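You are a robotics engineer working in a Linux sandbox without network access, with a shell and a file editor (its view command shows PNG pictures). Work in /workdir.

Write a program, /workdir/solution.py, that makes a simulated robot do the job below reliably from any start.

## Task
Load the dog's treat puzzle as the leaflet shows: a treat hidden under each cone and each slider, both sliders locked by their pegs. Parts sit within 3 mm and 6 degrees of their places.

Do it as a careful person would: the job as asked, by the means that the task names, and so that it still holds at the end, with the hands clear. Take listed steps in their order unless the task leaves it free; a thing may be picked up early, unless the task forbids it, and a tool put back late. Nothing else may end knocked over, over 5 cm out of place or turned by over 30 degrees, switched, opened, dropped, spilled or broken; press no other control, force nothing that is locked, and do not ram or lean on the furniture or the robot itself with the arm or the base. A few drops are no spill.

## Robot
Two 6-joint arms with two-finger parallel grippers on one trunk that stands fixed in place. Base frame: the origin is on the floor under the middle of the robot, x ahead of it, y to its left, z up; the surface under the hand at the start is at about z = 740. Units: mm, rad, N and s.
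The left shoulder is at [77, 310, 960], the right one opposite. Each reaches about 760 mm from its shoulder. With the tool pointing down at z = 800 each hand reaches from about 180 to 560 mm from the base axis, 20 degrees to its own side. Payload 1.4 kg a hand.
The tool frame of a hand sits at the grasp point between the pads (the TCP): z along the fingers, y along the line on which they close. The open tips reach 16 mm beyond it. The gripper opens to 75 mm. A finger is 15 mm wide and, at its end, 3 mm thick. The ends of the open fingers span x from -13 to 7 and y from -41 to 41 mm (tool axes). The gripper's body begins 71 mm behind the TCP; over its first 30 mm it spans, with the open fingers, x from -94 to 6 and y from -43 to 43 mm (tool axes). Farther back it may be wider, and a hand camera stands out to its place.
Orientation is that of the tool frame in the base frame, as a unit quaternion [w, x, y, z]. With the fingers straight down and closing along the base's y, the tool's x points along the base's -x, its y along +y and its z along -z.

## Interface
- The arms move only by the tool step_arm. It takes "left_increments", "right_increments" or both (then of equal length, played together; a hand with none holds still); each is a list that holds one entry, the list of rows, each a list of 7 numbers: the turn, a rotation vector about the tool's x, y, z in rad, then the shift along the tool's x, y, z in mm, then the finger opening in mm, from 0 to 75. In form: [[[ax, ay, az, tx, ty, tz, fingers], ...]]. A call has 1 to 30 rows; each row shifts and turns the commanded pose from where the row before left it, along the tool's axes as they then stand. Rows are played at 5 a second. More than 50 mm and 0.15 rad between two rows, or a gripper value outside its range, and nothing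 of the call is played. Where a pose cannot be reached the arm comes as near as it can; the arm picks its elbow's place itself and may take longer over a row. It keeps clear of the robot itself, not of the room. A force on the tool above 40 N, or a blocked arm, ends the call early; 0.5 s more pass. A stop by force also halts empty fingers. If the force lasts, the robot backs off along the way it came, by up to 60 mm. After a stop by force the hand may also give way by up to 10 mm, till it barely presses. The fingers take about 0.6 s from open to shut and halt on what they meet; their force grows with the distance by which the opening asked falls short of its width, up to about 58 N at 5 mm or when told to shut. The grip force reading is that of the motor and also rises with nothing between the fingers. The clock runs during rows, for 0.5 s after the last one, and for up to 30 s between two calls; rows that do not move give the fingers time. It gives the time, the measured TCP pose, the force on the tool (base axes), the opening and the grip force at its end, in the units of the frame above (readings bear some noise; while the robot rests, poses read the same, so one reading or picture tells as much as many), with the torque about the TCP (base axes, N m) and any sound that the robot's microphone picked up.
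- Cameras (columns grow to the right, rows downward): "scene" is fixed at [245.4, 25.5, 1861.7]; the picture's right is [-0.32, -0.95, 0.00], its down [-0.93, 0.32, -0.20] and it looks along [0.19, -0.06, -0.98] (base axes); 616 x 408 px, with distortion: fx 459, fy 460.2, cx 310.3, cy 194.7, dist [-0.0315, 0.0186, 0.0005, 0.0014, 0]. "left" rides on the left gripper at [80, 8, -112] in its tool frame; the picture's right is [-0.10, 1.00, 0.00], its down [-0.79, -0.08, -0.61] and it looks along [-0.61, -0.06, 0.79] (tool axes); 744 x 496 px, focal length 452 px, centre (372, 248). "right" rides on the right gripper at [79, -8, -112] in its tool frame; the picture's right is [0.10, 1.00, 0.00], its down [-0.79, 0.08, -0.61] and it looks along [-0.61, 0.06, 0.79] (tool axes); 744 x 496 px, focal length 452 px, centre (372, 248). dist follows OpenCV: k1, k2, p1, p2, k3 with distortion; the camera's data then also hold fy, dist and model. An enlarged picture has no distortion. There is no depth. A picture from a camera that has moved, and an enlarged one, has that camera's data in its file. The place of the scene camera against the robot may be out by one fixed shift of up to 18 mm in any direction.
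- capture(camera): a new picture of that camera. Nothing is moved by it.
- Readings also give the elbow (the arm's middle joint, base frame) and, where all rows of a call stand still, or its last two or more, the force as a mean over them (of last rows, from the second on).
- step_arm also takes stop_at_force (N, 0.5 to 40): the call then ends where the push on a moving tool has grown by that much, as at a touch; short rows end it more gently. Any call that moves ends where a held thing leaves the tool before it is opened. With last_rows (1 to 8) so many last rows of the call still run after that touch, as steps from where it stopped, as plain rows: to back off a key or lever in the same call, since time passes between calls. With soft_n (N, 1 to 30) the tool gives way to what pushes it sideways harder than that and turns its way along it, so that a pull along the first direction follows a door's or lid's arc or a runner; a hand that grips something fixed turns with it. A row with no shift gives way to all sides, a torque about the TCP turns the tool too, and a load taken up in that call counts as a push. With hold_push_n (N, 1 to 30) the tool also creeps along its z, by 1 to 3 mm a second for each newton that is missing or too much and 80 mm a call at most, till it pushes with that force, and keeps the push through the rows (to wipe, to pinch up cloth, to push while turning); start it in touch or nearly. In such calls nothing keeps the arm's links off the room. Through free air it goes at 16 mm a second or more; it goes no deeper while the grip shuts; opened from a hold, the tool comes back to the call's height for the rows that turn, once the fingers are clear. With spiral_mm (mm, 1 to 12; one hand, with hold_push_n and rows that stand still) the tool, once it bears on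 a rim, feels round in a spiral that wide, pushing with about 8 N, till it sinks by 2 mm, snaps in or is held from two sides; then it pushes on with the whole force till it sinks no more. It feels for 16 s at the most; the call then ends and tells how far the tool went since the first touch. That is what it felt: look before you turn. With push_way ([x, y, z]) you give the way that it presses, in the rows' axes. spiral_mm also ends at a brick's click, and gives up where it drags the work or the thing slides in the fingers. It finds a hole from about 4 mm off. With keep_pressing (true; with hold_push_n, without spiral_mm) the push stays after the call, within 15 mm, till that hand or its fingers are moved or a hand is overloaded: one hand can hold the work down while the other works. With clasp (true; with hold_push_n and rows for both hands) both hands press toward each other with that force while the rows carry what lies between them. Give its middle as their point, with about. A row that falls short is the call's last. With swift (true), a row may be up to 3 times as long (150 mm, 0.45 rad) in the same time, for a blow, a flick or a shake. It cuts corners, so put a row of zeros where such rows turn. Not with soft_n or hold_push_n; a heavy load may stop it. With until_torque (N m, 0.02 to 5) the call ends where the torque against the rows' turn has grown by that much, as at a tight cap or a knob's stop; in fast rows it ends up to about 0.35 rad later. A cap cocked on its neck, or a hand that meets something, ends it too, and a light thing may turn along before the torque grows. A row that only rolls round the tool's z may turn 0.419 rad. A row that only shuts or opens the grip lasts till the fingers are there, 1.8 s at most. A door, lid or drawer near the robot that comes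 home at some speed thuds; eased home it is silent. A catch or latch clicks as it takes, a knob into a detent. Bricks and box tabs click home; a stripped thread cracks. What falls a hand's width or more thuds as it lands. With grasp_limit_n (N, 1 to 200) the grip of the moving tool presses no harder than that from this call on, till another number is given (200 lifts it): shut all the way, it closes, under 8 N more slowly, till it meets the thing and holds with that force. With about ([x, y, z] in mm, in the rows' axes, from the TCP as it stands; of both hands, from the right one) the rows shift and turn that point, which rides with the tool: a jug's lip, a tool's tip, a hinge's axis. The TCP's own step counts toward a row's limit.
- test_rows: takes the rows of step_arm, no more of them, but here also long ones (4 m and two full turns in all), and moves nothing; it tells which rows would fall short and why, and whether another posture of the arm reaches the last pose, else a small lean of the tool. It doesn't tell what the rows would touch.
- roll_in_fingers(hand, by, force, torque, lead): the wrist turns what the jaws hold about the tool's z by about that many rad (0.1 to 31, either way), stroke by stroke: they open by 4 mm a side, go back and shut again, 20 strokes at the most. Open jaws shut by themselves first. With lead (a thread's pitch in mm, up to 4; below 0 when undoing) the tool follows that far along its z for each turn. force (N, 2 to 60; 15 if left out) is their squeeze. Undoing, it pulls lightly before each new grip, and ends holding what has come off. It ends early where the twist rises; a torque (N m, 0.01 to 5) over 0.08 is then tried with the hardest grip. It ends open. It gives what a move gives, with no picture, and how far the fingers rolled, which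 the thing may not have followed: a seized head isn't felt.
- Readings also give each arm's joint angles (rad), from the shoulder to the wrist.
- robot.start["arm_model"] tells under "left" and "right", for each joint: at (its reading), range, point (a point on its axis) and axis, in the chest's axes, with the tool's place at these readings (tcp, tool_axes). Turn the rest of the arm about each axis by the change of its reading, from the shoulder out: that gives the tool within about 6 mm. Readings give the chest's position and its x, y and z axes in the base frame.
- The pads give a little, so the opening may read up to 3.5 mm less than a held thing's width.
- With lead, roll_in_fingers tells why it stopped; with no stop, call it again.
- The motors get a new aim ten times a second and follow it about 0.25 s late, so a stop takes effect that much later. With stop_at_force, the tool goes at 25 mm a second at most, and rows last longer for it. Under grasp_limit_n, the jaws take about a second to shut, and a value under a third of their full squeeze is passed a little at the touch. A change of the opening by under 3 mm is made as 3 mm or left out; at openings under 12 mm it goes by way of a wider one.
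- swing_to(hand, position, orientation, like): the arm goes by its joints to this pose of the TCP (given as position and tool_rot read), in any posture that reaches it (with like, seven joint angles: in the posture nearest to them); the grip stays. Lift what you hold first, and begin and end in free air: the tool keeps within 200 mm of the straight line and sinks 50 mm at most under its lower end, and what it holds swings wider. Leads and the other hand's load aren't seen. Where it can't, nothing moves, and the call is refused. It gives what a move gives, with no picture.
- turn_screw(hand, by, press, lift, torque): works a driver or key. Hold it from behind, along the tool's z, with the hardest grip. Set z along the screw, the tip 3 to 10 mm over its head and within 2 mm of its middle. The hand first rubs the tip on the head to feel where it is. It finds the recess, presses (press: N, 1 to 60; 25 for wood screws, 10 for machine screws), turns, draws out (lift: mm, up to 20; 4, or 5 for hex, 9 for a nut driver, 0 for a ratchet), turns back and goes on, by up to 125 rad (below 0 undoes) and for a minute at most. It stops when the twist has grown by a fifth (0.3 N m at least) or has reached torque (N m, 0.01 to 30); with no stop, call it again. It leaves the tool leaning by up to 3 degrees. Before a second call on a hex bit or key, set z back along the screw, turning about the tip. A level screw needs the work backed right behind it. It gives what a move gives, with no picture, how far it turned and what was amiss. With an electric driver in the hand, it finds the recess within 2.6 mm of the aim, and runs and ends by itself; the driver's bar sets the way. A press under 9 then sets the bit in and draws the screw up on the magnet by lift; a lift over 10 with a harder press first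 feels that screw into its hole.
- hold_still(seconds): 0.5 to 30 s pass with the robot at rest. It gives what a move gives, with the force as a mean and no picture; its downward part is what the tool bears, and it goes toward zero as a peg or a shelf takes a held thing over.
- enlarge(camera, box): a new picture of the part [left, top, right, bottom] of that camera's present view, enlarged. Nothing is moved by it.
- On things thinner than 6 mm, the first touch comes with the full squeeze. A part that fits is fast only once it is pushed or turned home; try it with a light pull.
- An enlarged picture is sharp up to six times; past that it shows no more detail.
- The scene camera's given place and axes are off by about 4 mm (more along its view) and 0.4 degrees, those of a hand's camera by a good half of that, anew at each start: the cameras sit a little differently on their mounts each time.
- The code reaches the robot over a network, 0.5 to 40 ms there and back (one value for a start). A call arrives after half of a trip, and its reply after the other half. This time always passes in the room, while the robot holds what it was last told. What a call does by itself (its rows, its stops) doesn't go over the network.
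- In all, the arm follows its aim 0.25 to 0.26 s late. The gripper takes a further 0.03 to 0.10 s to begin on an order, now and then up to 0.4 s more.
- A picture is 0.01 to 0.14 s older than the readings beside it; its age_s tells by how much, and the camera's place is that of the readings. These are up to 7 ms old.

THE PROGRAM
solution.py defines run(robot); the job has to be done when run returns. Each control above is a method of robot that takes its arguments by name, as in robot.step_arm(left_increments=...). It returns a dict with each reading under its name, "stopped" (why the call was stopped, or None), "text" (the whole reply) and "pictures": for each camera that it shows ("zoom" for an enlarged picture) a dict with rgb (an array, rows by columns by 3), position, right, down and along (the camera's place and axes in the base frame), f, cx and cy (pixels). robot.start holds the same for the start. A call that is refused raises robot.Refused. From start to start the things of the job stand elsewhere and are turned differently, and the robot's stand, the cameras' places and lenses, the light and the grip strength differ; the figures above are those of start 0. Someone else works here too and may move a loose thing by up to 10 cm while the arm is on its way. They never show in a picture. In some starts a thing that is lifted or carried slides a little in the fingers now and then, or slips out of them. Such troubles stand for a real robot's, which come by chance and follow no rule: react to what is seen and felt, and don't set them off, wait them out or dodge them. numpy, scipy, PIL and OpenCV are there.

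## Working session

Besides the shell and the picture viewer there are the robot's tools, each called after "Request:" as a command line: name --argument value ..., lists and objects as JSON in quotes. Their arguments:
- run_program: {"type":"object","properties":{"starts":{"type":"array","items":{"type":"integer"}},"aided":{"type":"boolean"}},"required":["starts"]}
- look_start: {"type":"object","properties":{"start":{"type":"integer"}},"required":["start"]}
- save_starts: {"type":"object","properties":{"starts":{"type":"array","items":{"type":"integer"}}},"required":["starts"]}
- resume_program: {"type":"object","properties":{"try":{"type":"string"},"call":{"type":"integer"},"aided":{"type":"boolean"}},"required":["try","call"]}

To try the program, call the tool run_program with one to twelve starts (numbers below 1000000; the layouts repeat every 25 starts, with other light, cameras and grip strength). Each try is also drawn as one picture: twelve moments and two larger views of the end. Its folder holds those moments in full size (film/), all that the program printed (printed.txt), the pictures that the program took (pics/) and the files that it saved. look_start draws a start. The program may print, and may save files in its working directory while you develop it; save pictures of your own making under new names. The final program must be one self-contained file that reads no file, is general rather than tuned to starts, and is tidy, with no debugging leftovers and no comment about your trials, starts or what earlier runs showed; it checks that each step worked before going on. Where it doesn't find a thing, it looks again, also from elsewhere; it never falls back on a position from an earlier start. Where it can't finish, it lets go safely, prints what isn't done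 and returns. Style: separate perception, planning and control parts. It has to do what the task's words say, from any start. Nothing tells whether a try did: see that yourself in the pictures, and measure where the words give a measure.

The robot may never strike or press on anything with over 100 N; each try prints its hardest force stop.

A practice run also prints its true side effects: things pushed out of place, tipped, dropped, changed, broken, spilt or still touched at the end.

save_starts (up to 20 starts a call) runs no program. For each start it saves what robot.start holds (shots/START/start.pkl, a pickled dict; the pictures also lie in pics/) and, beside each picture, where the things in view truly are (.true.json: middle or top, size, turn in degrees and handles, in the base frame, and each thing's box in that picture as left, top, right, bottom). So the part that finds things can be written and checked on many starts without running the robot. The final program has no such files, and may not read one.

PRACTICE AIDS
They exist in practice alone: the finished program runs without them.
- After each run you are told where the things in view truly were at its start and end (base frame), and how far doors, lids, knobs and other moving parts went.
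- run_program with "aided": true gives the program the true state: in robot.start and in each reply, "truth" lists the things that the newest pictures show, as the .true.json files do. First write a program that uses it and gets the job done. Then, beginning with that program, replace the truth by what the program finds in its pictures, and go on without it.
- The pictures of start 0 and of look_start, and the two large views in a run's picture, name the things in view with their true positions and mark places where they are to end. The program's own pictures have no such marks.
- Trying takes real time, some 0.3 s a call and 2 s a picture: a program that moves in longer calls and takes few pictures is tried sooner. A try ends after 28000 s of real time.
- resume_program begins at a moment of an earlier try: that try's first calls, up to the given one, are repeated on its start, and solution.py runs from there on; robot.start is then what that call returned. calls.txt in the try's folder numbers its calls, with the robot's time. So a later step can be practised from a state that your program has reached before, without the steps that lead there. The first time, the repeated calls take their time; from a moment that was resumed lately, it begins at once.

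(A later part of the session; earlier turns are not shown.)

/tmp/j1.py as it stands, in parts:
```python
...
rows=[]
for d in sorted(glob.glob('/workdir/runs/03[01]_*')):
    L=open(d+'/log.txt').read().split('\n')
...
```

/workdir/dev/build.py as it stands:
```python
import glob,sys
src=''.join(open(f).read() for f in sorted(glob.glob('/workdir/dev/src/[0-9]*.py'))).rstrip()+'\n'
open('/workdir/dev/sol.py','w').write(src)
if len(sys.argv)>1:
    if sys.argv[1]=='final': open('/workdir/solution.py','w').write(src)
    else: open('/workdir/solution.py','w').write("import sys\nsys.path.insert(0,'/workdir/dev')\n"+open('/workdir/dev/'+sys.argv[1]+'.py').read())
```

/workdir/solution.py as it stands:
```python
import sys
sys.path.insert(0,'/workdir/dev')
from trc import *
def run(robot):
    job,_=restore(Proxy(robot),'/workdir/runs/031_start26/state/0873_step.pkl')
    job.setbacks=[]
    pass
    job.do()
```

Request:
resume_program --try "031_start26" --call 873 --aided true

```text
start 26: the program ran to its end; ended at 1377 s after 119 calls; force stops 0; side effects: none; picture: runs/032_start26/film.png
truly, at the start (base frame, mm): puzzle board middle [450.0, -116.0, 756.0], turned -17.0 degrees; round dog treat middle [422.0, 118.0, 746.0], turned -89.0 degrees; round dog treat middle [307.0, 76.0, 746.0], turned -29.0 degrees; round dog treat middle [365.0, 141.0, 746.0], turned 57.0 degrees; round dog treat middle [472.0, -309.0, 746.0], turned 81.0 degrees; round dog treat middle [383.0, -357.0, 746.0], turned -41.0 degrees; puzzle cone middle [506.0, 87.0, 764.0], turned -71.0 degrees; puzzle cone middle [499.0, 301.0, 764.0], turned 8.0 degrees; puzzle cone middle [593.0, -464.0, 764.0], turned -143.0 degrees; puzzle slider middle [588.0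, 137.0, 756.0], turned -147.0 degrees; locking peg middle [560.0, 218.0, 765.0], turned -100.0 degrees; puzzle slider middle [707.0, -344.0, 756.0], turned -98.0 degrees; locking peg middle [670.0, -271.0, 765.0], turned -29.0 degrees
truly, at the end (base frame, mm): puzzle board middle [450.0, -116.0, 756.0], turned -17.0 degrees; puzzle cone middle [527.0, -192.0, 786.0], turned 113.0 degrees; puzzle cone middle [346.0, -137.0, 786.0], turned -48.0 degrees; puzzle cone middle [436.0, -165.0, 786.0], turned -90.0 degrees; puzzle slider middle [419.0, -54.0, 778.0], turned 164.0 degrees; locking peg middle [379.0, -43.0, 773.0], turned -106.0 degrees; puzzle slider middle [510.0, -82.0, 778.0], turned -17.0 degrees; locking peg middle [551.0, -94.0, 773.0], turned 54.0 degrees
The puzzle is loaded.
```

```bash
cd /workdir/runs/032_start26; grep -v "  step \| fit \|slide \[" log.txt | cut -c1-220 | head -90
```

```text
[0] SETBACK the right arm's move ended early (stopped in row 5 (right hand): the held thing left the tool; the commanded pose is now the measured one)
[883]  seated scene slider 165/179 score 159 cov 1.00 [-47.53  50.41  22.  ] -0.1
[883]  seated scene peg 131/137 score 128 cov 1.00 [-89.21  50.13   8.3 ] -0.0
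[883]  seated scene slider 154/163 score 148 cov 1.00 [47.61 50.58 22.  ] -0.1
[883]  seated scene peg 128/140 score 130 cov 0.86 [90.19 50.57  8.3 ] 0.0
[883]  seated scene cone 205/212 score 197 cov 1.00 [-93.94 -49.65  22.  ] -0.0
[883]  seated scene cone 204/208 score 189 cov 1.00 [  0.68 -50.18  22.  ] 0.0
[883]  seated scene treat 157/176 score 155 cov 1.00 [ 95.65 -48.76   8.3 ] 0.0
[883] SURVEY board [ 447.07 -106.42] -16.6 [('c/111', 530, 28)] placed t[-1.8 -0.9] t[0.6 1.2] t[-0.3 -0.3] t[ 0.3 -1.1] t[1.1 2.1] s[0.5 0.4] s[-0.4  0.6] p[0.8 0.1] p[0.2 0.6] c[1.1 0.4] c[ 0.7 -0.2]
[883]   TRUTH board [450.0, -116.0, 756.0] -17.0 treat [-92.9 -48.3  14. ] t0; treat [47.7 49.1 14. ] t0; treat [-47.2  48.3  14. ] t0; treat [ -1.  -51.5  14. ] t0; treat [ 96.5 -48.9  14. ] t0; cone [-93.3 -50.5  46. ]
[883]   TILTED [('cone', [534.0, 18.0, 759.0], 111)]
[887] EXAMINED right cone [531.66  28.38 759.39] axis [ 0.35 -0.86 -0.36] True
[887] RIGHTING left width 48 cone [531.66  28.38 759.39] lean 111.0 grip tilt 135 world tilt 24 to [360.  144.  763.9] lean 90.0 4.88
[889] PICK
[904]  SEARCH cone 67/90 [-0.32  0.02 -1.53 -0.08  0.33 -0.72]
[905]   held [0.11 0.27 4.82] ax [-0.71 -0.02  0.71] on board [ 24.31 170.96  48.84] axis [ 33.29 -41.22] yaw -51.8
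[905] SET_DOWN
[908]  SEARCH cone 71/88 [ 0.57  0.03 -0.06  0.04  0.79 -0.04]
[909]   held [-0.01  0.3   4.95] ax [-0.71 -0.04  0.71] on board [-156.17  215.67   47.33] axis [ 16.18 -54.97] yaw -73.9
[910] RELEASE
[923]  seated scene slider 165/179 score 159 cov 1.00 [-47.54  50.43  22.  ] -0.1
[923]  seated scene peg 131/137 score 129 cov 1.00 [-89.2   50.13   8.3 ] -0.0
[923]  seated scene slider 154/163 score 148 cov 1.00 [47.61 50.57 22.  ] -0.1
[923]  seated scene peg 127/140 score 128 cov 0.86 [90.18 50.56  8.3 ] 0.0
[923]  seated scene cone 204/213 score 198 cov 1.00 [-93.94 -49.66  21.99] -0.0
[923]  seated scene cone 205/207 score 188 cov 1.00 [  0.65 -50.19  22.  ] 0.0
[923]  seated scene treat 158/176 score 155 cov 1.00 [ 95.63 -48.77   8.31] 0.0
[923] SURVEY board [ 447.05 -106.42] -16.6 [('c/111', 382, 103)] placed t[-1.8 -0.9] t[0.6 1.2] t[-0.3 -0.3] t[ 0.3 -1.1] t[1.1 2.1] s[0.5 0.4] s[-0.4  0.6] p[0.8 0.1] p[0.2 0.6] c[1.1 0.3] c[ 0.7 -0.2]
[923]   TRUTH board [450.0, -116.0, 756.0] -17.0 treat [-92.9 -48.3  14. ] t0; treat [47.7 49.1 14. ] t0; treat [-47.2  48.3  14. ] t0; treat [ -1.  -51.5  14. ] t0; treat [ 96.5 -48.9  14. ] t0; cone [-93.3 -50.5  46. ]
[923]   TILTED [('cone', [386.0, 93.0, 759.0], 111)]
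[927] EXAMINED left cone [380.49 105.66 759.44] axis [-0.29 -0.88 -0.37] True
[927] RIGHTING right width 48 cone [380.49 105.66 759.44] lean 112.0 grip tilt -70 world tilt 42 to [360. 120. 740.] lean 0.0 4.51
[928] PICK
[939]   held [-11.91  -0.1   10.62] ax [ 0.94  0.01 -0.35] on board [-123.38  208.1    55.93] axis [ -2.49 -53.21] yaw -92.9
[939] SET_DOWN
[941]   held [-11.91  -0.1   10.61] ax [ 0.94  0.01 -0.35] on board [-156.87  192.82   35.59] axis [30.05 -2.31] yaw -13.7
[942] RELEASE
[955]  seated scene slider 166/179 score 159 cov 1.00 [-47.52  50.42  22.  ] -0.1
[955]  seated scene peg 130/137 score 128 cov 1.00 [-89.2   50.14   8.3 ] -0.0
[955]  seated scene slider 155/163 score 148 cov 1.00 [47.62 50.58 22.  ] -0.1
[955]  seated scene peg 127/140 score 128 cov 0.86 [90.2  50.56  8.3 ] 0.0
[955]  seated scene cone 205/213 score 197 cov 1.00 [-93.92 -49.65  21.99] -0.0
[955]  seated scene cone 204/208 score 189 cov 1.00 [  0.67 -50.19  22.  ] 0.0
[955]  seated scene treat 156/176 score 154 cov 1.00 [ 95.64 -48.77   8.31] 0.0
[955] SURVEY board [ 447.06 -106.42] -16.6 [('c', 347, 128)] placed t[-1.8 -0.9] t[0.6 1.2] t[-0.3 -0.3] t[ 0.3 -1.1] t[1.1 2.1] s[0.5 0.4] s[-0.4  0.6] p[0.8 0.1] p[0.2 0.6] c[1.1 0.3] c[ 0.7 -0.2]
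[955]   TRUTH board [450.0, -116.0, 756.0] -17.0 treat [-92.9 -48.3  14. ] t0; treat [47.7 49.1 14. ] t0; treat [-47.2  48.3  14. ] t0; treat [ -1.  -51.5  14. ] t0; treat [ 96.5 -48.9  14. ] t0; cone [-93.3 -50.5  46. ]
[955] TRANSFER ('right', 'cone', array([346.61, 128.38, 740.  ]), 'tilt', 20, 'cone 3', np.float64(0.01))
[955] PICK
[966]   held [12.66  0.1  45.04] ax [-0.34  0.   -0.94] on board [-168.08  198.6    26.86] axis [ 0.24 -0.43] yaw 16.6
[966] PLACE
[969]  refind board 113/118 [-0.01 -0.16 -0.22  0.7  -3.72  0.35]
[970]   held [13.34  0.11 46.3 ] ax [-0.34 -0.   -0.94] on board [ 92.1  -46.07  83.19] axis [0.12 0.04] yaw -109.7
[970] ALIGN
[973]   held [13.31  0.13 46.32] ax [-0.34 -0.   -0.94] on board [ 95.23 -50.    41.79] axis [-0.04 -0.07] yaw -110.0
[973] INSERT
[973] ALIGN
[976]   held [13.33  0.12 46.3 ] ax [-0.34 -0.   -0.94] on board [ 94.96 -50.15  35.76] axis [-0.02  0.04] yaw -110.0
[977] SEAT
[980]   held [13.42  0.11 46.22] ax [-0.34 -0.   -0.94] on board [ 95.68 -50.69  21.87] axis [ 0.11 -0.06] yaw -110.0
[980] RELEASE
[992]  seated scene slider 165/179 score 159 cov 1.00 [-47.56  50.42  22.  ] -0.0
[992]  seated scene peg 130/137 score 129 cov 1.00 [-89.22  50.14   8.3 ] -0.0
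[992]  seated scene slider 154/163 score 148 cov 1.00 [47.59 50.57 22.  ] -0.1
[992]  seated scene peg 126/140 score 128 cov 0.86 [90.16 50.57  8.3 ] -0.0
[992]  seated scene cone 204/212 score 196 cov 1.00 [-93.95 -49.65  22.  ] -0.0
[992]  seated scene cone 204/208 score 191 cov 1.00 [  0.65 -50.2   22.  ] 0.0
[992]  seated scene cone 195/198 score 184 cov 1.00 [ 95.4  -50.64  22.  ] 0.0
[992] SURVEY board [ 447.02 -106.4 ] -16.6 [] placed t[-1.8 -0.9] t[0.6 1.2] t[-0.3 -0.3] t[ 0.3 -1.1] t[1.1 2.1] s[0.4 0.4] s[-0.4  0.6] p[0.8 0.1] p[0.2 0.6] c[1.  0.3] c[ 0.7 -0.2] c[ 0.4 -0.6]
[992]   TRUTH board [450.0, -116.0, 756.0] -17.0 treat [-92.9 -48.3  14. ] t0; treat [47.7 49.1 14. ] t0; treat [-47.2  48.3  14. ] t0; treat [ -1.  -51.5  14. ] t0; treat [ 96.5 -48.9  14. ] t0; cone [ 95.9 -50.2  46. ]
```

View /workdir/runs/032_start26/film.png

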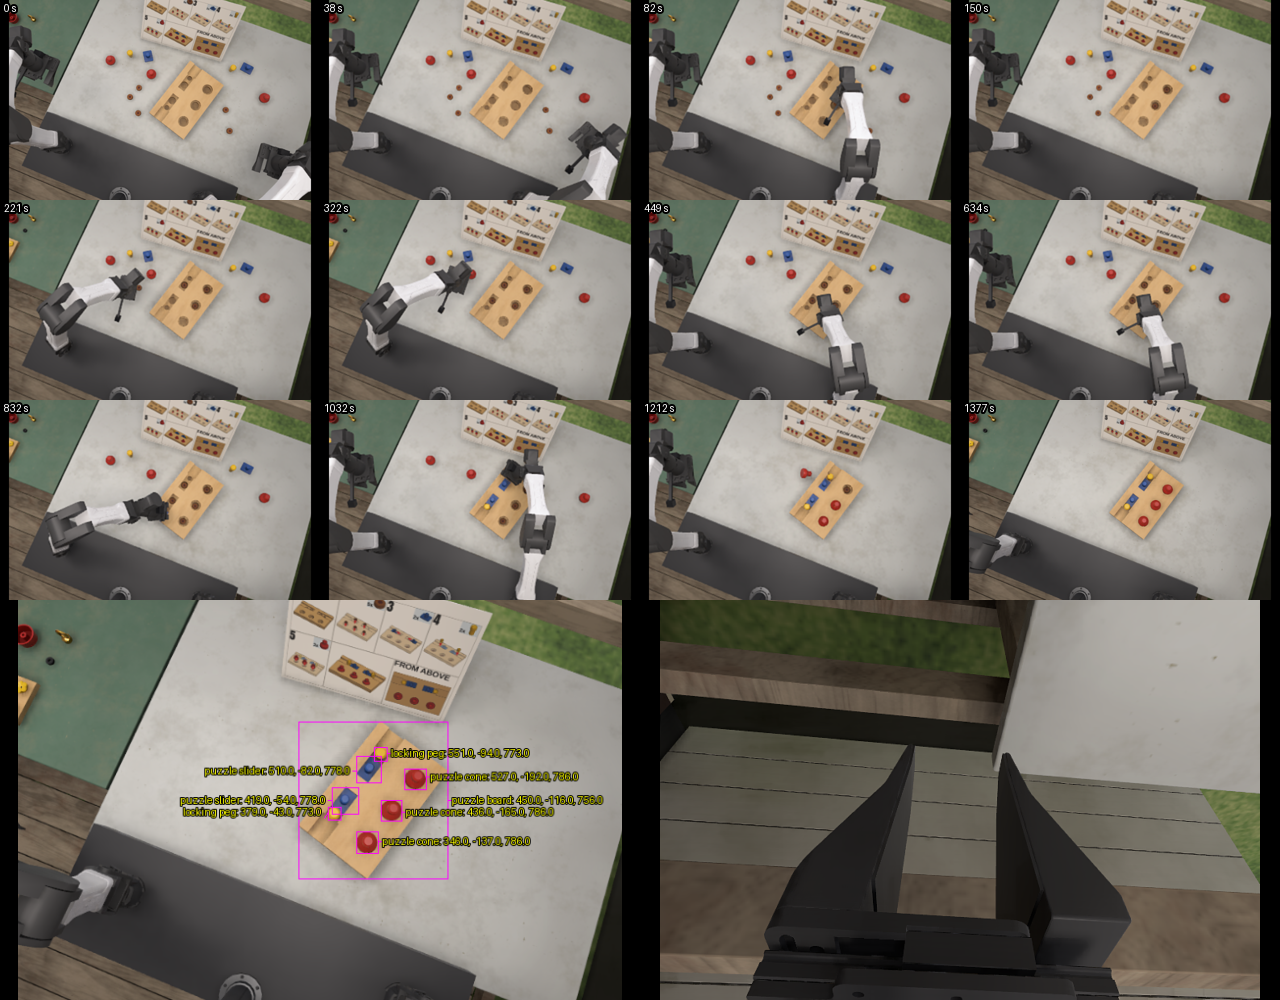

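```bash
cd /workdir/dev; python3 build.py e2; cat /workdir/solution.py
```

```text
import sys
sys.path.insert(0,'/workdir/dev')
from trc import *
def run(robot):
    sol.run(Proxy(robot))
```

Request:
run_program --starts '[50,51,52,53,54,55,56,57,58,59,60,61]' --aided true

```text
start 50: the program ran to its end; ended at 868 s after 571 calls; force stops 0; side effects: none; picture: runs/033_start50/film.png
truly, at the start (base frame, mm): puzzle board middle [509.0, -101.0, 756.0], turned -173.0 degrees; round dog treat middle [400.0, 80.0, 746.0], turned 7.0 degrees; round dog treat middle [316.0, 102.0, 746.0], turned 156.0 degrees; round dog treat middle [504.0, 226.0, 746.0], turned 102.0 degrees; round dog treat middle [436.0, -370.0, 746.0], turned 73.0 degrees; round dog treat middle [370.0, -400.0, 746.0], turned 121.0 degrees; puzzle cone middle [495.0, 86.0, 764.0], turned 66.0 degrees; puzzle cone middle [522.0, 163.0, 764.0], turned -75.0 degrees; puzzle cone middle [530.0, -473.0, 764.0], turned 51.0 degrees; puzzle slider middle [630.0, 67.0, 756.0], turned -99.0 degrees; locking peg middle [594.0, 189.0, 765.0], turned -15.0 degrees; puzzle slider middle [694.0, -287.0, 756.0], turned -8.0 degrees; locking peg middle [569.0, -272.0, 765.0], turned -97.0 degrees
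truly, at the end (base frame, mm): puzzle board middle [509.0, -101.0, 756.0], turned -173.0 degrees; round dog treat middle [597.0, -40.0, 754.0], turned -26.0 degrees; puzzle cone middle [597.0, -40.0, 786.0], turned 53.0 degrees; puzzle cone middle [408.0, -63.0, 786.0], turned -137.0 degrees; puzzle cone middle [502.0, -53.0, 786.0], turned 158.0 degrees; puzzle slider middle [467.0, -157.0, 778.0], turned 8.0 degrees; locking peg middle [426.0, -162.0, 773.0], turned -39.0 degrees; puzzle slider middle [562.0, -145.0, 778.0], turned 7.0 degrees; locking peg middle [604.0, -140.0, 773.0], turned -10.0 degrees
Looking again: the treat is not where it should be.
Looking again: the slider cannot be put there as it is held.
The puzzle is loaded.

start 51: the program ran to its end; ended at 1249 s after 839 calls; force stops 0; side effects: none; picture: runs/033_start51/film.png
truly, at the start (base frame, mm): puzzle board middle [450.0, -116.0, 756.0], turned -17.0 degrees; round dog treat middle [422.0, 118.0, 746.0], turned -89.0 degrees; round dog treat middle [307.0, 76.0, 746.0], turned -29.0 degrees; round dog treat middle [365.0, 141.0, 746.0], turned 57.0 degrees; round dog treat middle [472.0, -309.0, 746.0], turned 81.0 degrees; round dog treat middle [383.0, -357.0, 746.0], turned -41.0 degrees; puzzle cone middle [506.0, 87.0, 764.0], turned -71.0 degrees; puzzle cone middle [499.0, 301.0, 764.0], turned 8.0 degrees; puzzle cone middle [593.0, -464.0, 764.0], turned -143.0 degrees; puzzle slider middle [588.0, 137.0, 756.0], turned -147.0 degrees; locking peg middle [560.0, 218.0, 765.0], turned -100.0 degrees; puzzle slider middle [707.0, -344.0, 756.0], turned -98.0 degrees; locking peg middle [670.0, -271.0, 765.0], turned -29.0 degrees
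truly, at the end (base frame, mm): puzzle board middle [450.0, -116.0, 756.0], turned -17.0 degrees; round dog treat middle [530.0, -192.0, 754.0], turned -103.0 degrees; round dog treat middle [434.0, -165.0, 754.0], turned 142.0 degrees; puzzle cone middle [526.0, -191.0, 786.0], turned -28.0 degrees; puzzle cone middle [345.0, -137.0, 786.0], turned -58.0 degrees; puzzle cone middle [435.0, -164.0, 786.0], turned -30.0 degrees; puzzle slider middle [419.0, -55.0, 778.0], turned 165.0 degrees; locking peg middle [379.0, -42.0, 773.0], turned -107.0 degrees; puzzle slider middle [510.0, -83.0, 778.0], turned -17.0 degrees; locking peg middle [551.0, -94.0, 773.0], turned 54.0 degrees
Looking again: the treat under cone 3 is still off the middle of its well.
Looking again: the treat under cone 3 is still off the middle of its well.
Looking again: the treat under cone 3 is still off the middle of its well.
Looking again: the treat under cone 3 is still off the middle of its well.
Looking again: the treat is not where it should be.
Looking again: the slider has shifted in the fingers.
Not done: the treat under cone 3 is not in its place.

start 52: the program ran to its end; ended at 778 s after 568 calls; force stops 0; side effects: none; picture: runs/033_start52/film.png
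truly, at the start (base frame, mm): puzzle board middle [425.0, -155.0, 756.0], turned -1.0 degrees; round dog treat middle [342.0, -10.0, 746.0], turned -68.0 degrees; round dog treat middle [384.0, 99.0, 746.0], turned 17.0 degrees; round dog treat middle [465.0, 214.0, 746.0], turned -79.0 degrees; round dog treat middle [286.0, -310.0, 746.0], turned -41.0 degrees; round dog treat middle [496.0, -354.0, 746.0], turned -54.0 degrees; puzzle cone middle [485.0, 19.0, 764.0], turned 107.0 degrees; puzzle cone middle [641.0, 115.0, 764.0], turned 65.0 degrees; puzzle cone middle [460.0, -495.0, 764.0], turned 33.0 degrees; puzzle slider middle [718.0, 44.0, 756.0], turned 4.0 degrees; locking peg middle [727.0, 179.0, 765.0], turned -6.0 degrees; puzzle slider middle [646.0, -369.0, 756.0], turned -48.0 degrees; locking peg middle [552.0, -317.0, 765.0], turned -88.0 degrees
truly, at the end (base frame, mm): puzzle board middle [425.0, -155.0, 756.0], turned -1.0 degrees; round dog treat middle [423.0, -205.0, 754.0], turned -69.0 degrees; round dog treat middle [520.0, -206.0, 754.0], turned 15.0 degrees; round dog treat middle [330.0, -202.0, 754.0], turned -43.0 degrees; puzzle cone middle [528.0, -15.0, 764.0], turned 100.0 degrees; puzzle cone middle [641.0, 115.0, 764.0], turned 65.0 degrees; puzzle cone middle [460.0, -495.0, 764.0], turned 33.0 degrees; puzzle slider middle [379.0, -104.0, 778.0], turned 179.0 degrees; locking peg middle [336.0, -103.0, 773.0], turned -95.0 degrees; puzzle slider middle [475.0, -106.0, 778.0], turned -3.0 degrees; locking peg middle [517.0, -107.0, 773.0], turned -49.0 degrees
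Looking again: no peg is within reach.
Looking again: no peg is within reach.
Looking again: no peg is within reach.
Looking again: no peg is within reach.
Looking again: no peg is within reach.
Looking again: no peg is within reach.
Looking again: no peg is within reach.
Looking again: no peg is within reach.
Looking again: no peg is within reach.
Looking again: no peg is within reach.
Looking again: no peg is within reach.
Looking again: no peg is within reach.
Not done: the peg behind slider 1 is not in its place; the cone 1 is not in its place; the cone 2 is not in its place; the cone 3 is not in its place.

start 53: the program ran to its end; ended at 1318 s after 933 calls; force stops 0; side effects: none; picture: runs/033_start53/film.png
truly, at the start (base frame, mm): puzzle board middle [483.0, -124.0, 756.0], turned -4.0 degrees; round dog treat middle [369.0, 65.0, 746.0], turned 120.0 degrees; round dog treat middle [374.0, 185.0, 746.0], turned -31.0 degrees; round dog treat middle [491.0, 253.0, 746.0], turned 26.0 degrees; round dog treat middle [464.0, -269.0, 746.0], turned -84.0 degrees; round dog treat middle [471.0, -451.0, 746.0], turned 40.0 degrees; puzzle cone middle [536.0, 105.0, 764.0], turned -41.0 degrees; puzzle cone middle [591.0, 253.0, 764.0], turned -149.0 degrees; puzzle cone middle [448.0, -331.0, 764.0], turned -84.0 degrees; puzzle slider middle [639.0, 85.0, 756.0], turned 3.0 degrees; locking peg middle [555.0, 326.0, 765.0], turned 126.0 degrees; puzzle slider middle [678.0, -317.0, 756.0], turned 148.0 degrees; locking peg middle [698.0, -222.0, 765.0], turned -170.0 degrees
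truly, at the end (base frame, mm): puzzle board middle [481.0, -126.0, 756.0], turned -5.0 degrees; round dog treat middle [578.0, -183.0, 762.0], turned 94.0 degrees; puzzle cone middle [290.0, -365.0, 764.0], turned -18.0 degrees; puzzle cone middle [383.0, -168.0, 786.0], turned 157.0 degrees; puzzle cone middle [478.0, -175.0, 786.0], turned 151.0 degrees; puzzle slider middle [437.0, -72.0, 778.0], turned -4.0 degrees; locking peg middle [395.0, -70.0, 773.0], turned 121.0 degrees; puzzle slider middle [533.0, -80.0, 778.0], turned 174.0 degrees; locking peg middle [575.0, -83.0, 773.0], turned -94.0 degrees
Looking again: the slider cannot be put there as it is held.
Looking again: the cone does not go in.
Looking again: the cone does not go in.
Looking again: the right arm's move ended early (stopped in row 12 (right hand): the held thing left the tool; the commanded pose is now the measured one).
Looking again: the treat is not where it should be.
Looking again: the treat is not where it should be.
Looking again: the treat is not where it should be.
Looking again: no treat is within reach.
Looking again: the treat is not where it should be.
Looking again: the treat is not where it should be.
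Looking again: the treat is not where it should be.
Looking again: no treat is within reach.
Looking again: the treat is not where it should be.
Not done: the treat under cone 3 is not in its place; the cone 3 is not in its place.

start 54: the program ran to its end; ended at 914 s after 656 calls; force stops 0; side effects: none; picture: runs/033_start54/film.png
truly, at the start (base frame, mm): puzzle board middle [500.0, -183.0, 756.0], turned 175.0 degrees; round dog treat middle [332.0, -33.0, 746.0], turned 88.0 degrees; round dog treat middle [368.0, 47.0, 746.0], turned 174.0 degrees; round dog treat middle [402.0, 227.0, 746.0], turned 110.0 degrees; round dog treat middle [492.0, -354.0, 746.0], turned -71.0 degrees; round dog treat middle [369.0, -443.0, 746.0], turned 9.0 degrees; puzzle cone middle [495.0, 6.0, 764.0], turned -89.0 degrees; puzzle cone middle [615.0, 169.0, 764.0], turned -97.0 degrees; puzzle cone middle [552.0, -574.0, 764.0], turned -116.0 degrees; puzzle slider middle [668.0, 46.0, 756.0], turned 144.0 degrees; locking peg middle [565.0, 100.0, 765.0], turned 9.0 degrees; puzzle slider middle [692.0, -447.0, 756.0], turned -180.0 degrees; locking peg middle [559.0, -391.0, 765.0], turned -18.0 degrees
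truly, at the end (base frame, mm): puzzle board middle [500.0, -183.0, 756.0], turned 175.0 degrees; puzzle cone middle [505.0, -134.0, 786.0], turned -64.0 degrees; puzzle cone middle [410.0, -125.0, 786.0], turned -153.0 degrees; puzzle cone middle [599.0, -143.0, 786.0], turned -70.0 degrees; puzzle slider middle [448.0, -229.0, 778.0], turned -5.0 degrees; locking peg middle [405.0, -226.0, 773.0], turned -166.0 degrees; puzzle slider middle [543.0, -237.0, 778.0], turned 175.0 degrees; locking peg middle [585.0, -242.0, 773.0], turned 76.0 degrees
Looking again: the slider cannot be put there as it is held.
The puzzle is loaded.

start 55: the program ran to its end; ended at 812 s after 582 calls; force stops 0; side effects: none; picture: runs/033_start55/film.png
truly, at the start (base frame, mm): puzzle board middle [419.0, -113.0, 756.0], turned -176.0 degrees; round dog treat middle [347.0, 39.0, 746.0], turned 175.0 degrees; round dog treat middle [431.0, 172.0, 746.0], turned -67.0 degrees; round dog treat middle [477.0, 260.0, 746.0], turned 112.0 degrees; round dog treat middle [352.0, -269.0, 746.0], turned -36.0 degrees; round dog treat middle [470.0, -485.0, 746.0], turned 19.0 degrees; puzzle cone middle [499.0, 123.0, 764.0], turned 133.0 degrees; puzzle cone middle [597.0, 276.0, 764.0], turned -53.0 degrees; puzzle cone middle [634.0, -461.0, 764.0], turned 125.0 degrees; puzzle slider middle [607.0, 109.0, 756.0], turned 84.0 degrees; locking peg middle [706.0, 203.0, 765.0], turned -96.0 degrees; puzzle slider middle [434.0, -274.0, 756.0], turned -16.0 degrees; locking peg middle [594.0, -303.0, 765.0], turned -28.0 degrees
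truly, at the end (base frame, mm): puzzle board middle [419.0, -112.0, 756.0], turned -176.0 degrees; round dog treat middle [509.0, -56.0, 754.0], turned 11.0 degrees; puzzle cone middle [321.0, -68.0, 786.0], turned -173.0 degrees; puzzle cone middle [416.0, -62.0, 786.0], turned -118.0 degrees; puzzle cone middle [510.0, -56.0, 786.0], turned -141.0 degrees; puzzle slider middle [375.0, -165.0, 778.0], turned 4.0 degrees; locking peg middle [333.0, -168.0, 773.0], turned -112.0 degrees; puzzle slider middle [470.0, -158.0, 778.0], turned 5.0 degrees; locking peg middle [512.0, -155.0, 773.0], turned 15.0 degrees
Looking again: the right arm's move ended early (stopped in row 6 (right hand): the held thing left the tool; the commanded pose is now the measured one).
The puzzle is loaded.

start 56: the program ran to its end; ended at 889 s after 605 calls; force stops 0; side effects: none; picture: runs/033_start56/film.png
truly, at the start (base frame, mm): puzzle board middle [434.0, -164.0, 756.0], turned 155.0 degrees; round dog treat middle [311.0, 63.0, 746.0], turned -94.0 degrees; round dog treat middle [200.0, 61.0, 746.0], turned 158.0 degrees; round dog treat middle [363.0, 208.0, 746.0], turned -177.0 degrees; round dog treat middle [426.0, -365.0, 746.0], turned -74.0 degrees; round dog treat middle [484.0, -492.0, 746.0], turned 159.0 degrees; puzzle cone middle [466.0, 64.0, 764.0], turned 102.0 degrees; puzzle cone middle [459.0, 175.0, 764.0], turned 106.0 degrees; puzzle cone middle [600.0, -481.0, 764.0], turned 129.0 degrees; puzzle slider middle [612.0, 57.0, 756.0], turned -55.0 degrees; locking peg middle [609.0, 220.0, 765.0], turned 76.0 degrees; puzzle slider middle [604.0, -381.0, 756.0], turned 73.0 degrees; locking peg middle [502.0, -371.0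, 765.0], turned -171.0 degrees
truly, at the end (base frame, mm): puzzle board middle [434.0, -164.0, 756.0], turned 155.0 degrees; round dog treat middle [455.0, -118.0, 754.0], turned -170.0 degrees; round dog treat middle [541.0, -158.0, 754.0], turned -49.0 degrees; puzzle cone middle [454.0, -119.0, 786.0], turned 57.0 degrees; puzzle cone middle [369.0, -78.0, 786.0], turned 141.0 degrees; puzzle cone middle [541.0, -158.0, 786.0], turned 152.0 degrees; puzzle slider middle [369.0, -189.0, 778.0], turned -25.0 degrees; locking peg middle [331.0, -172.0, 773.0], turned 61.0 degrees; puzzle slider middle [456.0, -229.0, 778.0], turned 155.0 degrees; locking peg middle [494.0, -247.0, 773.0], turned -156.0 degrees; flower block middle [365.0, 815.0, 749.0], turned -90.0 degrees
Looking again: the slider is not where it should be.
Looking again: the cone has shifted in the fingers.
The puzzle is loaded.

start 57: the program ran to its end; ended at 908 s after 658 calls; force stops 0; side effects: none; picture: runs/033_start57/film.png
truly, at the start (base frame, mm): puzzle board middle [482.0, -205.0, 756.0], turned 169.0 degrees; round dog treat middle [419.0, 22.0, 746.0], turned -39.0 degrees; round dog treat middle [349.0, 51.0, 746.0], turned -110.0 degrees; round dog treat middle [437.0, 208.0, 746.0], turned -31.0 degrees; round dog treat middle [387.0, -422.0, 746.0], turned -109.0 degrees; round dog treat middle [525.0, -476.0, 746.0], turned -103.0 degrees; puzzle cone middle [492.0, -28.0, 764.0], turned -65.0 degrees; puzzle cone middle [583.0, 126.0, 764.0], turned 171.0 degrees; puzzle cone middle [671.0, -555.0, 764.0], turned 73.0 degrees; puzzle slider middle [620.0, -20.0, 756.0], turned 7.0 degrees; locking peg middle [654.0, 124.0, 765.0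], turned -2.0 degrees; puzzle slider middle [611.0, -463.0, 756.0], turned -136.0 degrees; locking peg middle [557.0, -375.0, 765.0], turned -89.0 degrees; flower block middle [365.0, 765.0, 749.0], turned -90.0 degrees
truly, at the end (base frame, mm): puzzle board middle [482.0, -205.0, 756.0], turned 169.0 degrees; round dog treat middle [492.0, -155.0, 754.0], turned -153.0 degrees; puzzle cone middle [584.0, -174.0, 786.0], turned -56.0 degrees; puzzle cone middle [398.0, -138.0, 786.0], turned 139.0 degrees; puzzle cone middle [491.0, -157.0, 786.0], turned 100.0 degrees; puzzle slider middle [519.0, -263.0, 778.0], turned -11.0 degrees; locking peg middle [384.0, -237.0, 773.0], turned -23.0 degrees; puzzle slider middle [425.0, -245.0, 778.0], turned 171.0 degrees; locking peg middle [560.0, -272.0, 773.0], turned -50.0 degrees
The puzzle is loaded.

start 58: the program ran to its end; ended at 720 s after 538 calls; force stops 0; side effects: none; picture: runs/033_start58/film.png
truly, at the start (base frame, mm): puzzle board middle [535.0, -9.0, 756.0], turned -94.0 degrees; round dog treat middle [308.0, 106.0, 746.0], turned 133.0 degrees; round dog treat middle [292.0, 202.0, 746.0], turned 90.0 degrees; round dog treat middle [364.0, 341.0, 746.0], turned -22.0 degrees; round dog treat middle [422.0, -211.0, 746.0], turned 154.0 degrees; round dog treat middle [338.0, -261.0, 746.0], turned -49.0 degrees; puzzle cone middle [377.0, 228.0, 764.0], turned 18.0 degrees; puzzle cone middle [550.0, 293.0, 764.0], turned -60.0 degrees; puzzle cone middle [453.0, -353.0, 764.0], turned -99.0 degrees; puzzle slider middle [697.0, 221.0, 756.0], turned 107.0 degrees; locking peg middle [651.0, 307.0, 765.0], turned -162.0 degrees; puzzle slider middle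 [612.0, -245.0, 756.0], turned 50.0 degrees; locking peg middle [526.0, -289.0, 765.0], turned -132.0 degrees
truly, at the end (base frame, mm): puzzle board middle [535.0, -9.0, 756.0], turned -94.0 degrees; puzzle cone middle [493.0, 89.0, 786.0], turned -60.0 degrees; puzzle cone middle [484.0, -4.0, 786.0], turned -105.0 degrees; puzzle cone middle [479.0, -99.0, 786.0], turned -103.0 degrees; puzzle slider middle [589.0, 35.0, 778.0], turned 86.0 degrees; locking peg middle [592.0, 77.0, 773.0], turned 143.0 degrees; puzzle slider middle [582.0, -60.0, 778.0], turned 86.0 degrees; locking peg middle [579.0, -102.0, 773.0], turned -86.0 degrees
The puzzle is loaded.

start 59: the program ran to its end; ended at 1040 s after 716 calls; force stops 0; side effects: none; picture: runs/033_start59/film.png
truly, at the start (base frame, mm): puzzle board middle [496.0, -104.0, 756.0], turned 6.0 degrees; round dog treat middle [491.0, 74.0, 746.0], turned 129.0 degrees; round dog treat middle [443.0, 142.0, 746.0], turned -142.0 degrees; round dog treat middle [290.0, 175.0, 746.0], turned -98.0 degrees; round dog treat middle [365.0, -258.0, 746.0], turned -113.0 degrees; round dog treat middle [430.0, -305.0, 746.0], turned 157.0 degrees; puzzle cone middle [530.0, 177.0, 764.0], turned -71.0 degrees; puzzle cone middle [507.0, 279.0, 764.0], turned -155.0 degrees; puzzle cone middle [574.0, -428.0, 764.0], turned 15.0 degrees; puzzle slider middle [614.0, 75.0, 756.0], turned -149.0 degrees; locking peg middle [604.0, 253.0, 765.0], turned -2.0 degrees; puzzle slider middle [557.0, -313.0, 756.0], turned 86.0 degrees; locking peg middle [495.0, -257.0, 765.0], turned 31.0 degrees
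truly, at the end (base frame, mm): puzzle board middle [496.0, -104.0, 756.0], turned 6.0 degrees; puzzle cone middle [501.0, -153.0, 786.0], turned -34.0 degrees; puzzle cone middle [407.0, -164.0, 786.0], turned 152.0 degrees; puzzle cone middle [595.0, -144.0, 786.0], turned 11.0 degrees; puzzle slider middle [443.0, -59.0, 778.0], turned -173.0 degrees; locking peg middle [401.0, -63.0, 773.0], turned 15.0 degrees; puzzle slider middle [538.0, -48.0, 778.0], turned -174.0 degrees; locking peg middle [581.0, -45.0, 773.0], turned 27.0 degrees
Looking again: the treat under cone 2 is still off the middle of its well.
Looking again: the treat under cone 2 is still off the middle of its well.
Looking again: the slider has shifted in the fingers.
The puzzle is loaded.

start 60: the program ran to its end; ended at 1265 s after 822 calls; force stops 0; side effects: none; picture: runs/033_start60/film.png
truly, at the start (base frame, mm): puzzle board middle [619.0, -71.0, 756.0], turned -91.0 degrees; round dog treat middle [432.0, 181.0, 746.0], turned -31.0 degrees; round dog treat middle [596.0, 315.0, 746.0], turned -59.0 degrees; round dog treat middle [488.0, 220.0, 746.0], turned 74.0 degrees; round dog treat middle [364.0, -207.0, 746.0], turned -64.0 degrees; round dog treat middle [336.0, -288.0, 746.0], turned -171.0 degrees; puzzle cone middle [461.0, 76.0, 764.0], turned 52.0 degrees; puzzle cone middle [552.0, 220.0, 764.0], turned -75.0 degrees; puzzle cone middle [633.0, -306.0, 764.0], turned -9.0 degrees; puzzle slider middle [565.0, 141.0, 756.0], turned 0.0 degrees; locking peg middle [739.0, 220.0, 765.0], turned 104.0 degrees; puzzle slider middle [730.0, -334.0, 756.0], turned -94.0 degrees; locking peg middle [506.0, -321.0, 765.0], turned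 -73.0 degrees
truly, at the end (base frame, mm): puzzle board middle [619.0, -71.0, 756.0], turned -91.0 degrees; round dog treat middle [569.0, -70.0, 754.0], turned 24.0 degrees; puzzle cone middle [568.0, -165.0, 786.0], turned 61.0 degrees; puzzle cone middle [571.0, 26.0, 786.0], turned -37.0 degrees; puzzle cone middle [569.0, -70.0, 786.0], turned 40.0 degrees; puzzle slider middle [671.0, -24.0, 778.0], turned 89.0 degrees; locking peg middle [671.0, 18.0, 773.0], turned 75.0 degrees; puzzle slider middle [668.0, -119.0, 778.0], turned -91.0 degrees; locking peg middle [667.0, -162.0, 773.0], turned -134.0 degrees
Looking again: the treat under slider 2 is still off the middle of its well.
Looking again: the treat is not where it should be.
Looking again: the treat under slider 2 is still off the middle of its well.
Looking again: the right arm does not reach there.
Not done: the treat under slider 2 is not in its place.

start 61: the program ran to its end; ended at 788 s after 568 calls; force stops 0; side effects: none; picture: runs/033_start61/film.png
truly, at the start (base frame, mm): puzzle board middle [468.0, -167.0, 756.0], turned 180.0 degrees; round dog treat middle [347.0, 42.0, 746.0], turned 41.0 degrees; round dog treat middle [392.0, 127.0, 746.0], turned -79.0 degrees; round dog treat middle [325.0, 139.0, 746.0], turned 168.0 degrees; round dog treat middle [246.0, -204.0, 746.0], turned -145.0 degrees; round dog treat middle [372.0, -310.0, 746.0], turned -96.0 degrees; puzzle cone middle [476.0, 43.0, 764.0], turned -63.0 degrees; puzzle cone middle [499.0, 198.0, 764.0], turned 157.0 degrees; puzzle cone middle [440.0, -594.0, 764.0], turned -146.0 degrees; puzzle slider middle [560.0, 62.0, 756.0], turned 31.0 degrees; locking peg middle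 [650.0, 116.0, 765.0], turned -116.0 degrees; puzzle slider middle [640.0, -323.0, 756.0], turned -157.0 degrees; locking peg middle [538.0, -314.0, 765.0], turned -69.0 degrees
truly, at the end (base frame, mm): puzzle board middle [467.0, -167.0, 756.0], turned 180.0 degrees; round dog treat middle [562.0, -118.0, 754.0], turned -108.0 degrees; puzzle cone middle [563.0, -117.0, 786.0], turned -63.0 degrees; puzzle cone middle [373.0, -117.0, 786.0], turned 107.0 degrees; puzzle cone middle [467.0, -118.0, 786.0], turned -112.0 degrees; puzzle slider middle [420.0, -218.0, 778.0], turned 0.0 degrees; locking peg middle [377.0, -216.0, 773.0], turned -137.0 degrees; puzzle slider middle [515.0, -217.0, 778.0], turned 180.0 degrees; locking peg middle [558.0, -218.0, 773.0], turned 21.0 degrees
The puzzle is loaded.
```

```bash
cd /workdir/dev; sed -i 's/03\[01\]_\*/033_*/' /tmp/j1.py; python3 /tmp/j1.py; grep -c STROKING /workdir/runs/033_*/log.txt
```

```text
fwd side | aim | z tilt w g | axis | held xyz | slider left off
[[  0.3  -0.2  -0.3   0.3  18.5  34.1  26.7   3.9   0.3  -0.2   6.7  -0.1  20.2   0.    1.    0.1]
 [  0.1   0.1  -0.1  -0.   23.2  54.8  26.4   4.1  -0.    0.    9.1   0.   16.    1.    1.    0.1]
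 [ -0.2   0.1   0.3  -0.1  20.   17.5  26.4   3.6  -0.2  -0.2   3.5   0.2  20.9   0.    0.    0.1]
 [ -0.3  -0.4   0.5   0.5  20.1  15.2  26.5   4.    0.1  -0.1   3.    0.1  21.9   0.    0.    0.2]
 [ -0.3   0.8   0.3  -0.6  22.7  28.1  26.9   2.2  -0.1   0.5   7.5   0.1  20.1   1.    0.    0.2]
 [  0.1   0.3  -0.3  -0.5  19.7  30.7  26.8   3.   -0.2  -0.3   5.2   0.2  20.7   1.    0.    0.3]
 [  0.1  -0.   -0.3  -0.1  19.8  34.   26.6   3.8  -0.2  -0.1   7.    0.2  19.4   0.    0.    0.3]
 [  0.4   0.1  -0.4  -0.4  18.8   9.3  26.5   2.8  -0.4  -0.    1.4   0.1  21.4   1.    0.    0.3]
 [  0.2   0.1  -0.2  -0.5  20.1  10.4  26.7   4.   -0.4  -0.2   1.6   0.1  20.4   1.    0.    0.3]
 [ -0.4  -0.1   0.6  -0.3  19.   25.1  26.8   3.3  -0.2  -0.3   5.1   0.   20.5   0.    1.    0.4]
 [  0.    0.6   0.   -1.   20.1  15.   26.6   3.6   0.    0.1   1.8   0.   20.6   0.    1.    0.4]
 [  0.3  -0.2   0.1   0.2  22.7   5.7  26.5   4.3   0.3   0.1   1.8  -0.1  19.2   0.    0.    0.4]
 [  0.2  -0.2   0.2   0.1  18.   21.9  26.6   3.4   0.1  -0.    4.8  -0.1  21.7   0.    1.    0.5]
 [  0.    0.3  -0.4  -0.6  18.   15.7  26.9   2.4   0.    0.    2.5   0.1  21.6   1.    0.    0.5]
 [ -0.2   0.2  -0.2  -0.4  16.6  24.6  26.4   3.7  -0.2   0.1   3.5   0.1  25.2   1.    0.    0.5]
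 [ -0.4   0.4   0.3   0.1  18.1  30.9  26.8   2.6  -0.2   0.    5.2   0.1  21.5   0.    0.    0.5]
 [  0.2  -0.   -0.6   0.3  20.2   9.9  26.5   3.9   0.2   0.3   0.8   0.   20.7   0.    0.    0.5]
 [  0.5  -0.7  -0.8   0.2  18.   14.6  26.6   2.5   0.1   0.    3.2  -0.   21.9   0.    1.    0.5]
 [ -0.2   0.   -0.2  -0.3  19.   25.8  26.4   3.8  -0.1  -0.1   4.7   0.2  20.8   0.    0.    0.5]
 [  0.7  -0.4  -0.4  -0.1  19.2  17.1  26.6   4.4   0.1   0.2   2.4  -0.   20.1   1.    1.    0.5]
 [ -0.2  -0.1   0.6  -0.3  14.2  34.1  26.7   3.1  -0.5   0.1   9.5  -0.1  23.4   1.    1.    0.6]
 [  0.   -0.1  -0.6   0.3  18.6  20.8  26.5   4.6  -0.1  -0.3   5.7   0.1  21.1   0.    0.    0.6]
 [  1.3   0.3  -0.7  -0.1  19.6  24.4  26.2   4.1  -0.    0.1   2.    0.   20.1   0.    0.    0.6]
 [ -0.1   0.9   0.6  -0.5  25.   -4.8  26.    6.6   0.1   0.1  -1.9  -0.   19.4   0.    0.    0.6]
 [ -0.7   0.1   0.9   0.5  18.8  20.5  26.7   3.7  -0.3   0.1   5.    0.2  21.5   0.    0.    0.7]
 [  0.1  -0.2   0.    0.8  19.4  24.6  26.4   3.7   0.   -0.1   4.5  -0.1  21.1   0.    1.    0.7]
 [ -0.1  -0.1   0.6   0.5  19.5  29.2  26.5   4.1  -0.2   0.1   5.9   0.1  20.2   0.    0.    0.7]
 [ -0.   -0.7  -0.5   0.2  26.1 -20.8  27.    3.1   0.    0.   -6.3   0.1  20.6   1.    0.    0.7]
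 [  0.8  -1.   -0.1   0.9  19.5  15.9  26.5   3.4  -0.1   0.2   1.6   0.   19.6   0.    0.    0.7]
 [  0.8  -0.   -0.5   0.8  20.3  11.5  26.6   3.3   0.3  -0.3  -0.1  -0.   20.3   0.    0.    0.8]
 [ -0.6   0.3  -0.1   0.2  19.8  10.8  26.6   3.6  -0.2  -0.1   1.    0.1  21.3   1.    0.    0.8]
 [  0.2  -0.3   0.4  -0.3  19.6  23.3  26.1   7.7  -0.3  -0.3   3.4  -0.2  21.4   0.    1.    0.9]
 [  0.1  -0.6   0.2  -0.2  20.6  10.4  26.1   7.6  -0.3   0.3  -1.1   0.   20.    1.    0.    0.9]
 [ -0.6  -0.1  -0.2  -0.3  19.6   7.7  26.7   3.9  -0.2  -0.    1.4   0.1  21.7   0.    0.    0.9]
 [  0.3   0.2   0.3   0.3  17.5  13.3  26.8   1.9   0.1  -0.1   3.2   0.   21.3   1.    0.    0.9]
 [ -0.5  -1.3  -0.3   0.8  20.1  18.8  26.5   4.6   0.    0.2   2.7   0.1  20.8   0.    0.    0.9]
 [  1.7   0.5  -0.8  -0.4  23.6  10.9  26.7   3.4  -0.2   0.3  -0.3  -0.1  19.3   1.    0.    0.9]
 [ -0.   -0.3   0.5  -0.5  22.4  14.6  26.7   3.4  -0.   -0.4   2.7   0.1  19.8   0.    0.    0.9]
 [  0.8   0.2  -0.   -0.8  19.5  19.4  26.4   3.3  -0.   -0.2   4.8   0.1  19.9   1.    1.    1. ]
 [ -0.1   0.2   1.1  -0.3  20.2  18.2  26.4   4.2  -0.3   0.2   3.3  -0.   20.8   0.    0.    1. ]
 [ -0.4   1.4  -0.5  -0.6  22.3  12.7  26.4   4.6   0.1   0.1   1.9   0.   19.9   0.    0.    1.2]
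 [  1.4   0.7  -0.4   0.2  19.8  21.9  26.4   3.7  -0.    0.1   3.3  -0.   20.2   1.    1.    1.3]
 [ -1.3   0.2   0.2  -0.9  19.6  13.   26.8   3.   -0.4  -0.    0.7   0.   21.4   1.    0.    1.3]
 [ -0.7   0.4  -0.6  -0.1  17.9  19.1  26.5   4.7   0.2   0.2   1.7  -0.1  21.7   0.    1.    1.3]
 [ -1.8  -0.9   0.4   0.7  21.5  11.1  26.5   3.3  -0.2   0.   -0.1   0.1  20.3   1.    0.    1.4]
 [  0.4   1.3  -0.2   0.1  22.6  10.6  26.4   4.4  -0.2   0.2   2.   -0.1  19.4   0.    0.    1.5]
 [ -0.3   1.2  -0.6  -0.   21.3  12.1  26.5   3.7  -0.1   0.3   1.2  -0.1  20.1   0.    1.    1.5]
 [  1.6  -0.    0.1   0.1  20.   13.9  26.5   2.6  -0.2   0.1   2.4   0.   21.1   0.    1.    1.7]
 [  0.3  -1.9   0.2   0.1  20.    5.9  26.9   2.6  -0.   -0.   -0.8   0.2  20.1   1.    0.    1.9]
 [ -0.6   1.8  -0.1   0.   22.3   9.7  26.6   5.2   0.3  -0.    1.6   0.1  20.6   0.    0.    1.9]
 [  1.2   0.9   0.8  -0.6  18.8   9.9  26.    6.1  -0.6  -0.1   0.4   0.1  21.5   1.    0.    2. ]
 [  2.2  -0.   -0.2   0.5  20.6  13.8  26.4   4.9  -0.    0.1   2.9   0.1  19.7   0.    0.    2. ]
 [ -1.7  -0.1  -0.4   0.7  20.8  10.9  26.4   4.3   0.1  -0.   -0.3   0.1  19.6   0.    0.    2.2]
 [ -0.   -1.9  -0.4  -0.5  18.4  20.1  25.3   6.    0.1   0.2   1.   -0.2  23.2   1.    1.    2.5]
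 [  2.9   0.5  -0.2  -0.5  21.8  19.4  26.9   1.9  -0.2  -0.1   2.    0.   19.3   1.    0.    2.7]
 [ -0.7   3.1   0.5  -0.4  21.6  40.6  27.    2.8  -0.5   0.1   8.7   0.2  17.6   1.    0.    2.8]
 [ -2.8   1.6   0.1  -0.6  20.4  32.9  26.9   2.4   0.   -0.2   4.4   0.1  19.7   1.    0.    2.9]
 [  3.    1.   -0.2  -0.3  21.5  15.9  26.4   3.8  -0.1   0.    0.4   0.   19.8   0.    0.    2.9]
 [  3.5  -0.2  -0.3  -0.9  22.5  11.2  26.6   4.3   0.1   0.1   1.2   0.   20.3   0.    0.    3.4]
 [  2.   -2.7  -0.5  -0.4  21.   21.4  26.4   2.7   0.1   0.2   3.1  -0.1  19.4   0.    0.    3.5]]
/workdir/runs/033_start50/log.txt:0
/workdir/runs/033_start51/log.txt:4
/workdir/runs/033_start52/log.txt:0
/workdir/runs/033_start53/log.txt:2
/workdir/runs/033_start54/log.txt:0
/workdir/runs/033_start55/log.txt:0
/workdir/runs/033_start56/log.txt:0
/workdir/runs/033_start57/log.txt:1
/workdir/runs/033_start58/log.txt:0
/workdir/runs/033_start59/log.txt:3
/workdir/runs/033_start60/log.txt:4
/workdir/runs/033_start61/log.txt:1
```

```bash
cd /workdir/runs/033_start52; grep -v "  step \|slide \[" log.txt | grep -n "seated scene peg\|SURVEY\|TRANSFER\|SETBACK\|RIGHT\|RETRI\|EXAM" | cut -c1-230 | tail -42 | head -22
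```

```text
407:[504] NO RETRIEVAL
408:[504] SETBACK no peg is within reach
410:[512]  seated scene peg 135/138 score 132 cov 0.59 [-90.44  49.52   8.3 ] -0.0
412:[512]  seated scene peg 141/145 score 134 cov 0.79 [90.35 50.06  8.3 ] -0.0
416:[512] SURVEY board [ 424.14 -158.41] -1.5 [('p', 334, -103), ('c', 458, -499), ('c', 528, -16), ('c', 642, 112)] placed t[ 0.5 -1.2] t[-1.  -0.6] t[0.8 0.7] t[-0.5 -0.8] t[0.5 0.4] s[0.2 0.2] s[ 0.2 -0.2] p[0.4 0.1]
418:[512] NO RETRIEVAL
419:[512] SETBACK no peg is within reach
421:[520]  seated scene peg 137/138 score 133 cov 0.58 [-90.45  49.51   8.3 ] 0.0
423:[520]  seated scene peg 142/146 score 134 cov 0.79 [90.34 50.08  8.3 ] -0.0
427:[520] SURVEY board [ 424.12 -158.41] -1.5 [('p', 334, -103), ('c', 458, -499), ('c', 528, -16), ('c', 642, 112)] placed t[ 0.5 -1.2] t[-1.  -0.6] t[0.8 0.7] t[-0.5 -0.8] t[0.5 0.4] s[0.2 0.2] s[ 0.1 -0.1] p[0.3 0.1]
429:[520] NO RETRIEVAL
430:[520] SETBACK no peg is within reach
432:[528]  seated scene peg 135/138 score 132 cov 0.59 [-90.45  49.52   8.3 ] 0.0
434:[528]  seated scene peg 141/146 score 134 cov 0.79 [90.34 50.08  8.3 ] -0.0
438:[528] SURVEY board [ 424.11 -158.4 ] -1.5 [('p', 334, -103), ('c', 458, -499), ('c', 528, -16), ('c', 642, 112)] placed t[ 0.5 -1.2] t[-1.  -0.6] t[0.7 0.7] t[-0.5 -0.8] t[0.5 0.4] s[0.2 0.2] s[ 0.1 -0.1] p[0.3 0.1]
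440:[528] NO RETRIEVAL
441:[528] SETBACK no peg is within reach
443:[536]  seated scene peg 136/138 score 133 cov 0.59 [-90.45  49.5    8.3 ] 0.0
445:[536]  seated scene peg 141/146 score 134 cov 0.79 [90.33 50.07  8.3 ] -0.0
449:[536] SURVEY board [ 424.13 -158.4 ] -1.5 [('p', 334, -103), ('c', 458, -499), ('c', 528, -16), ('c', 642, 112)] placed t[ 0.5 -1.2] t[-1.  -0.6] t[0.7 0.7] t[-0.5 -0.8] t[0.5 0.4] s[0.2 0.2] s[ 0.2 -0.2] p[0.3 0.1]
451:[536] NO RETRIEVAL
452:[536] SETBACK no peg is within reach
```

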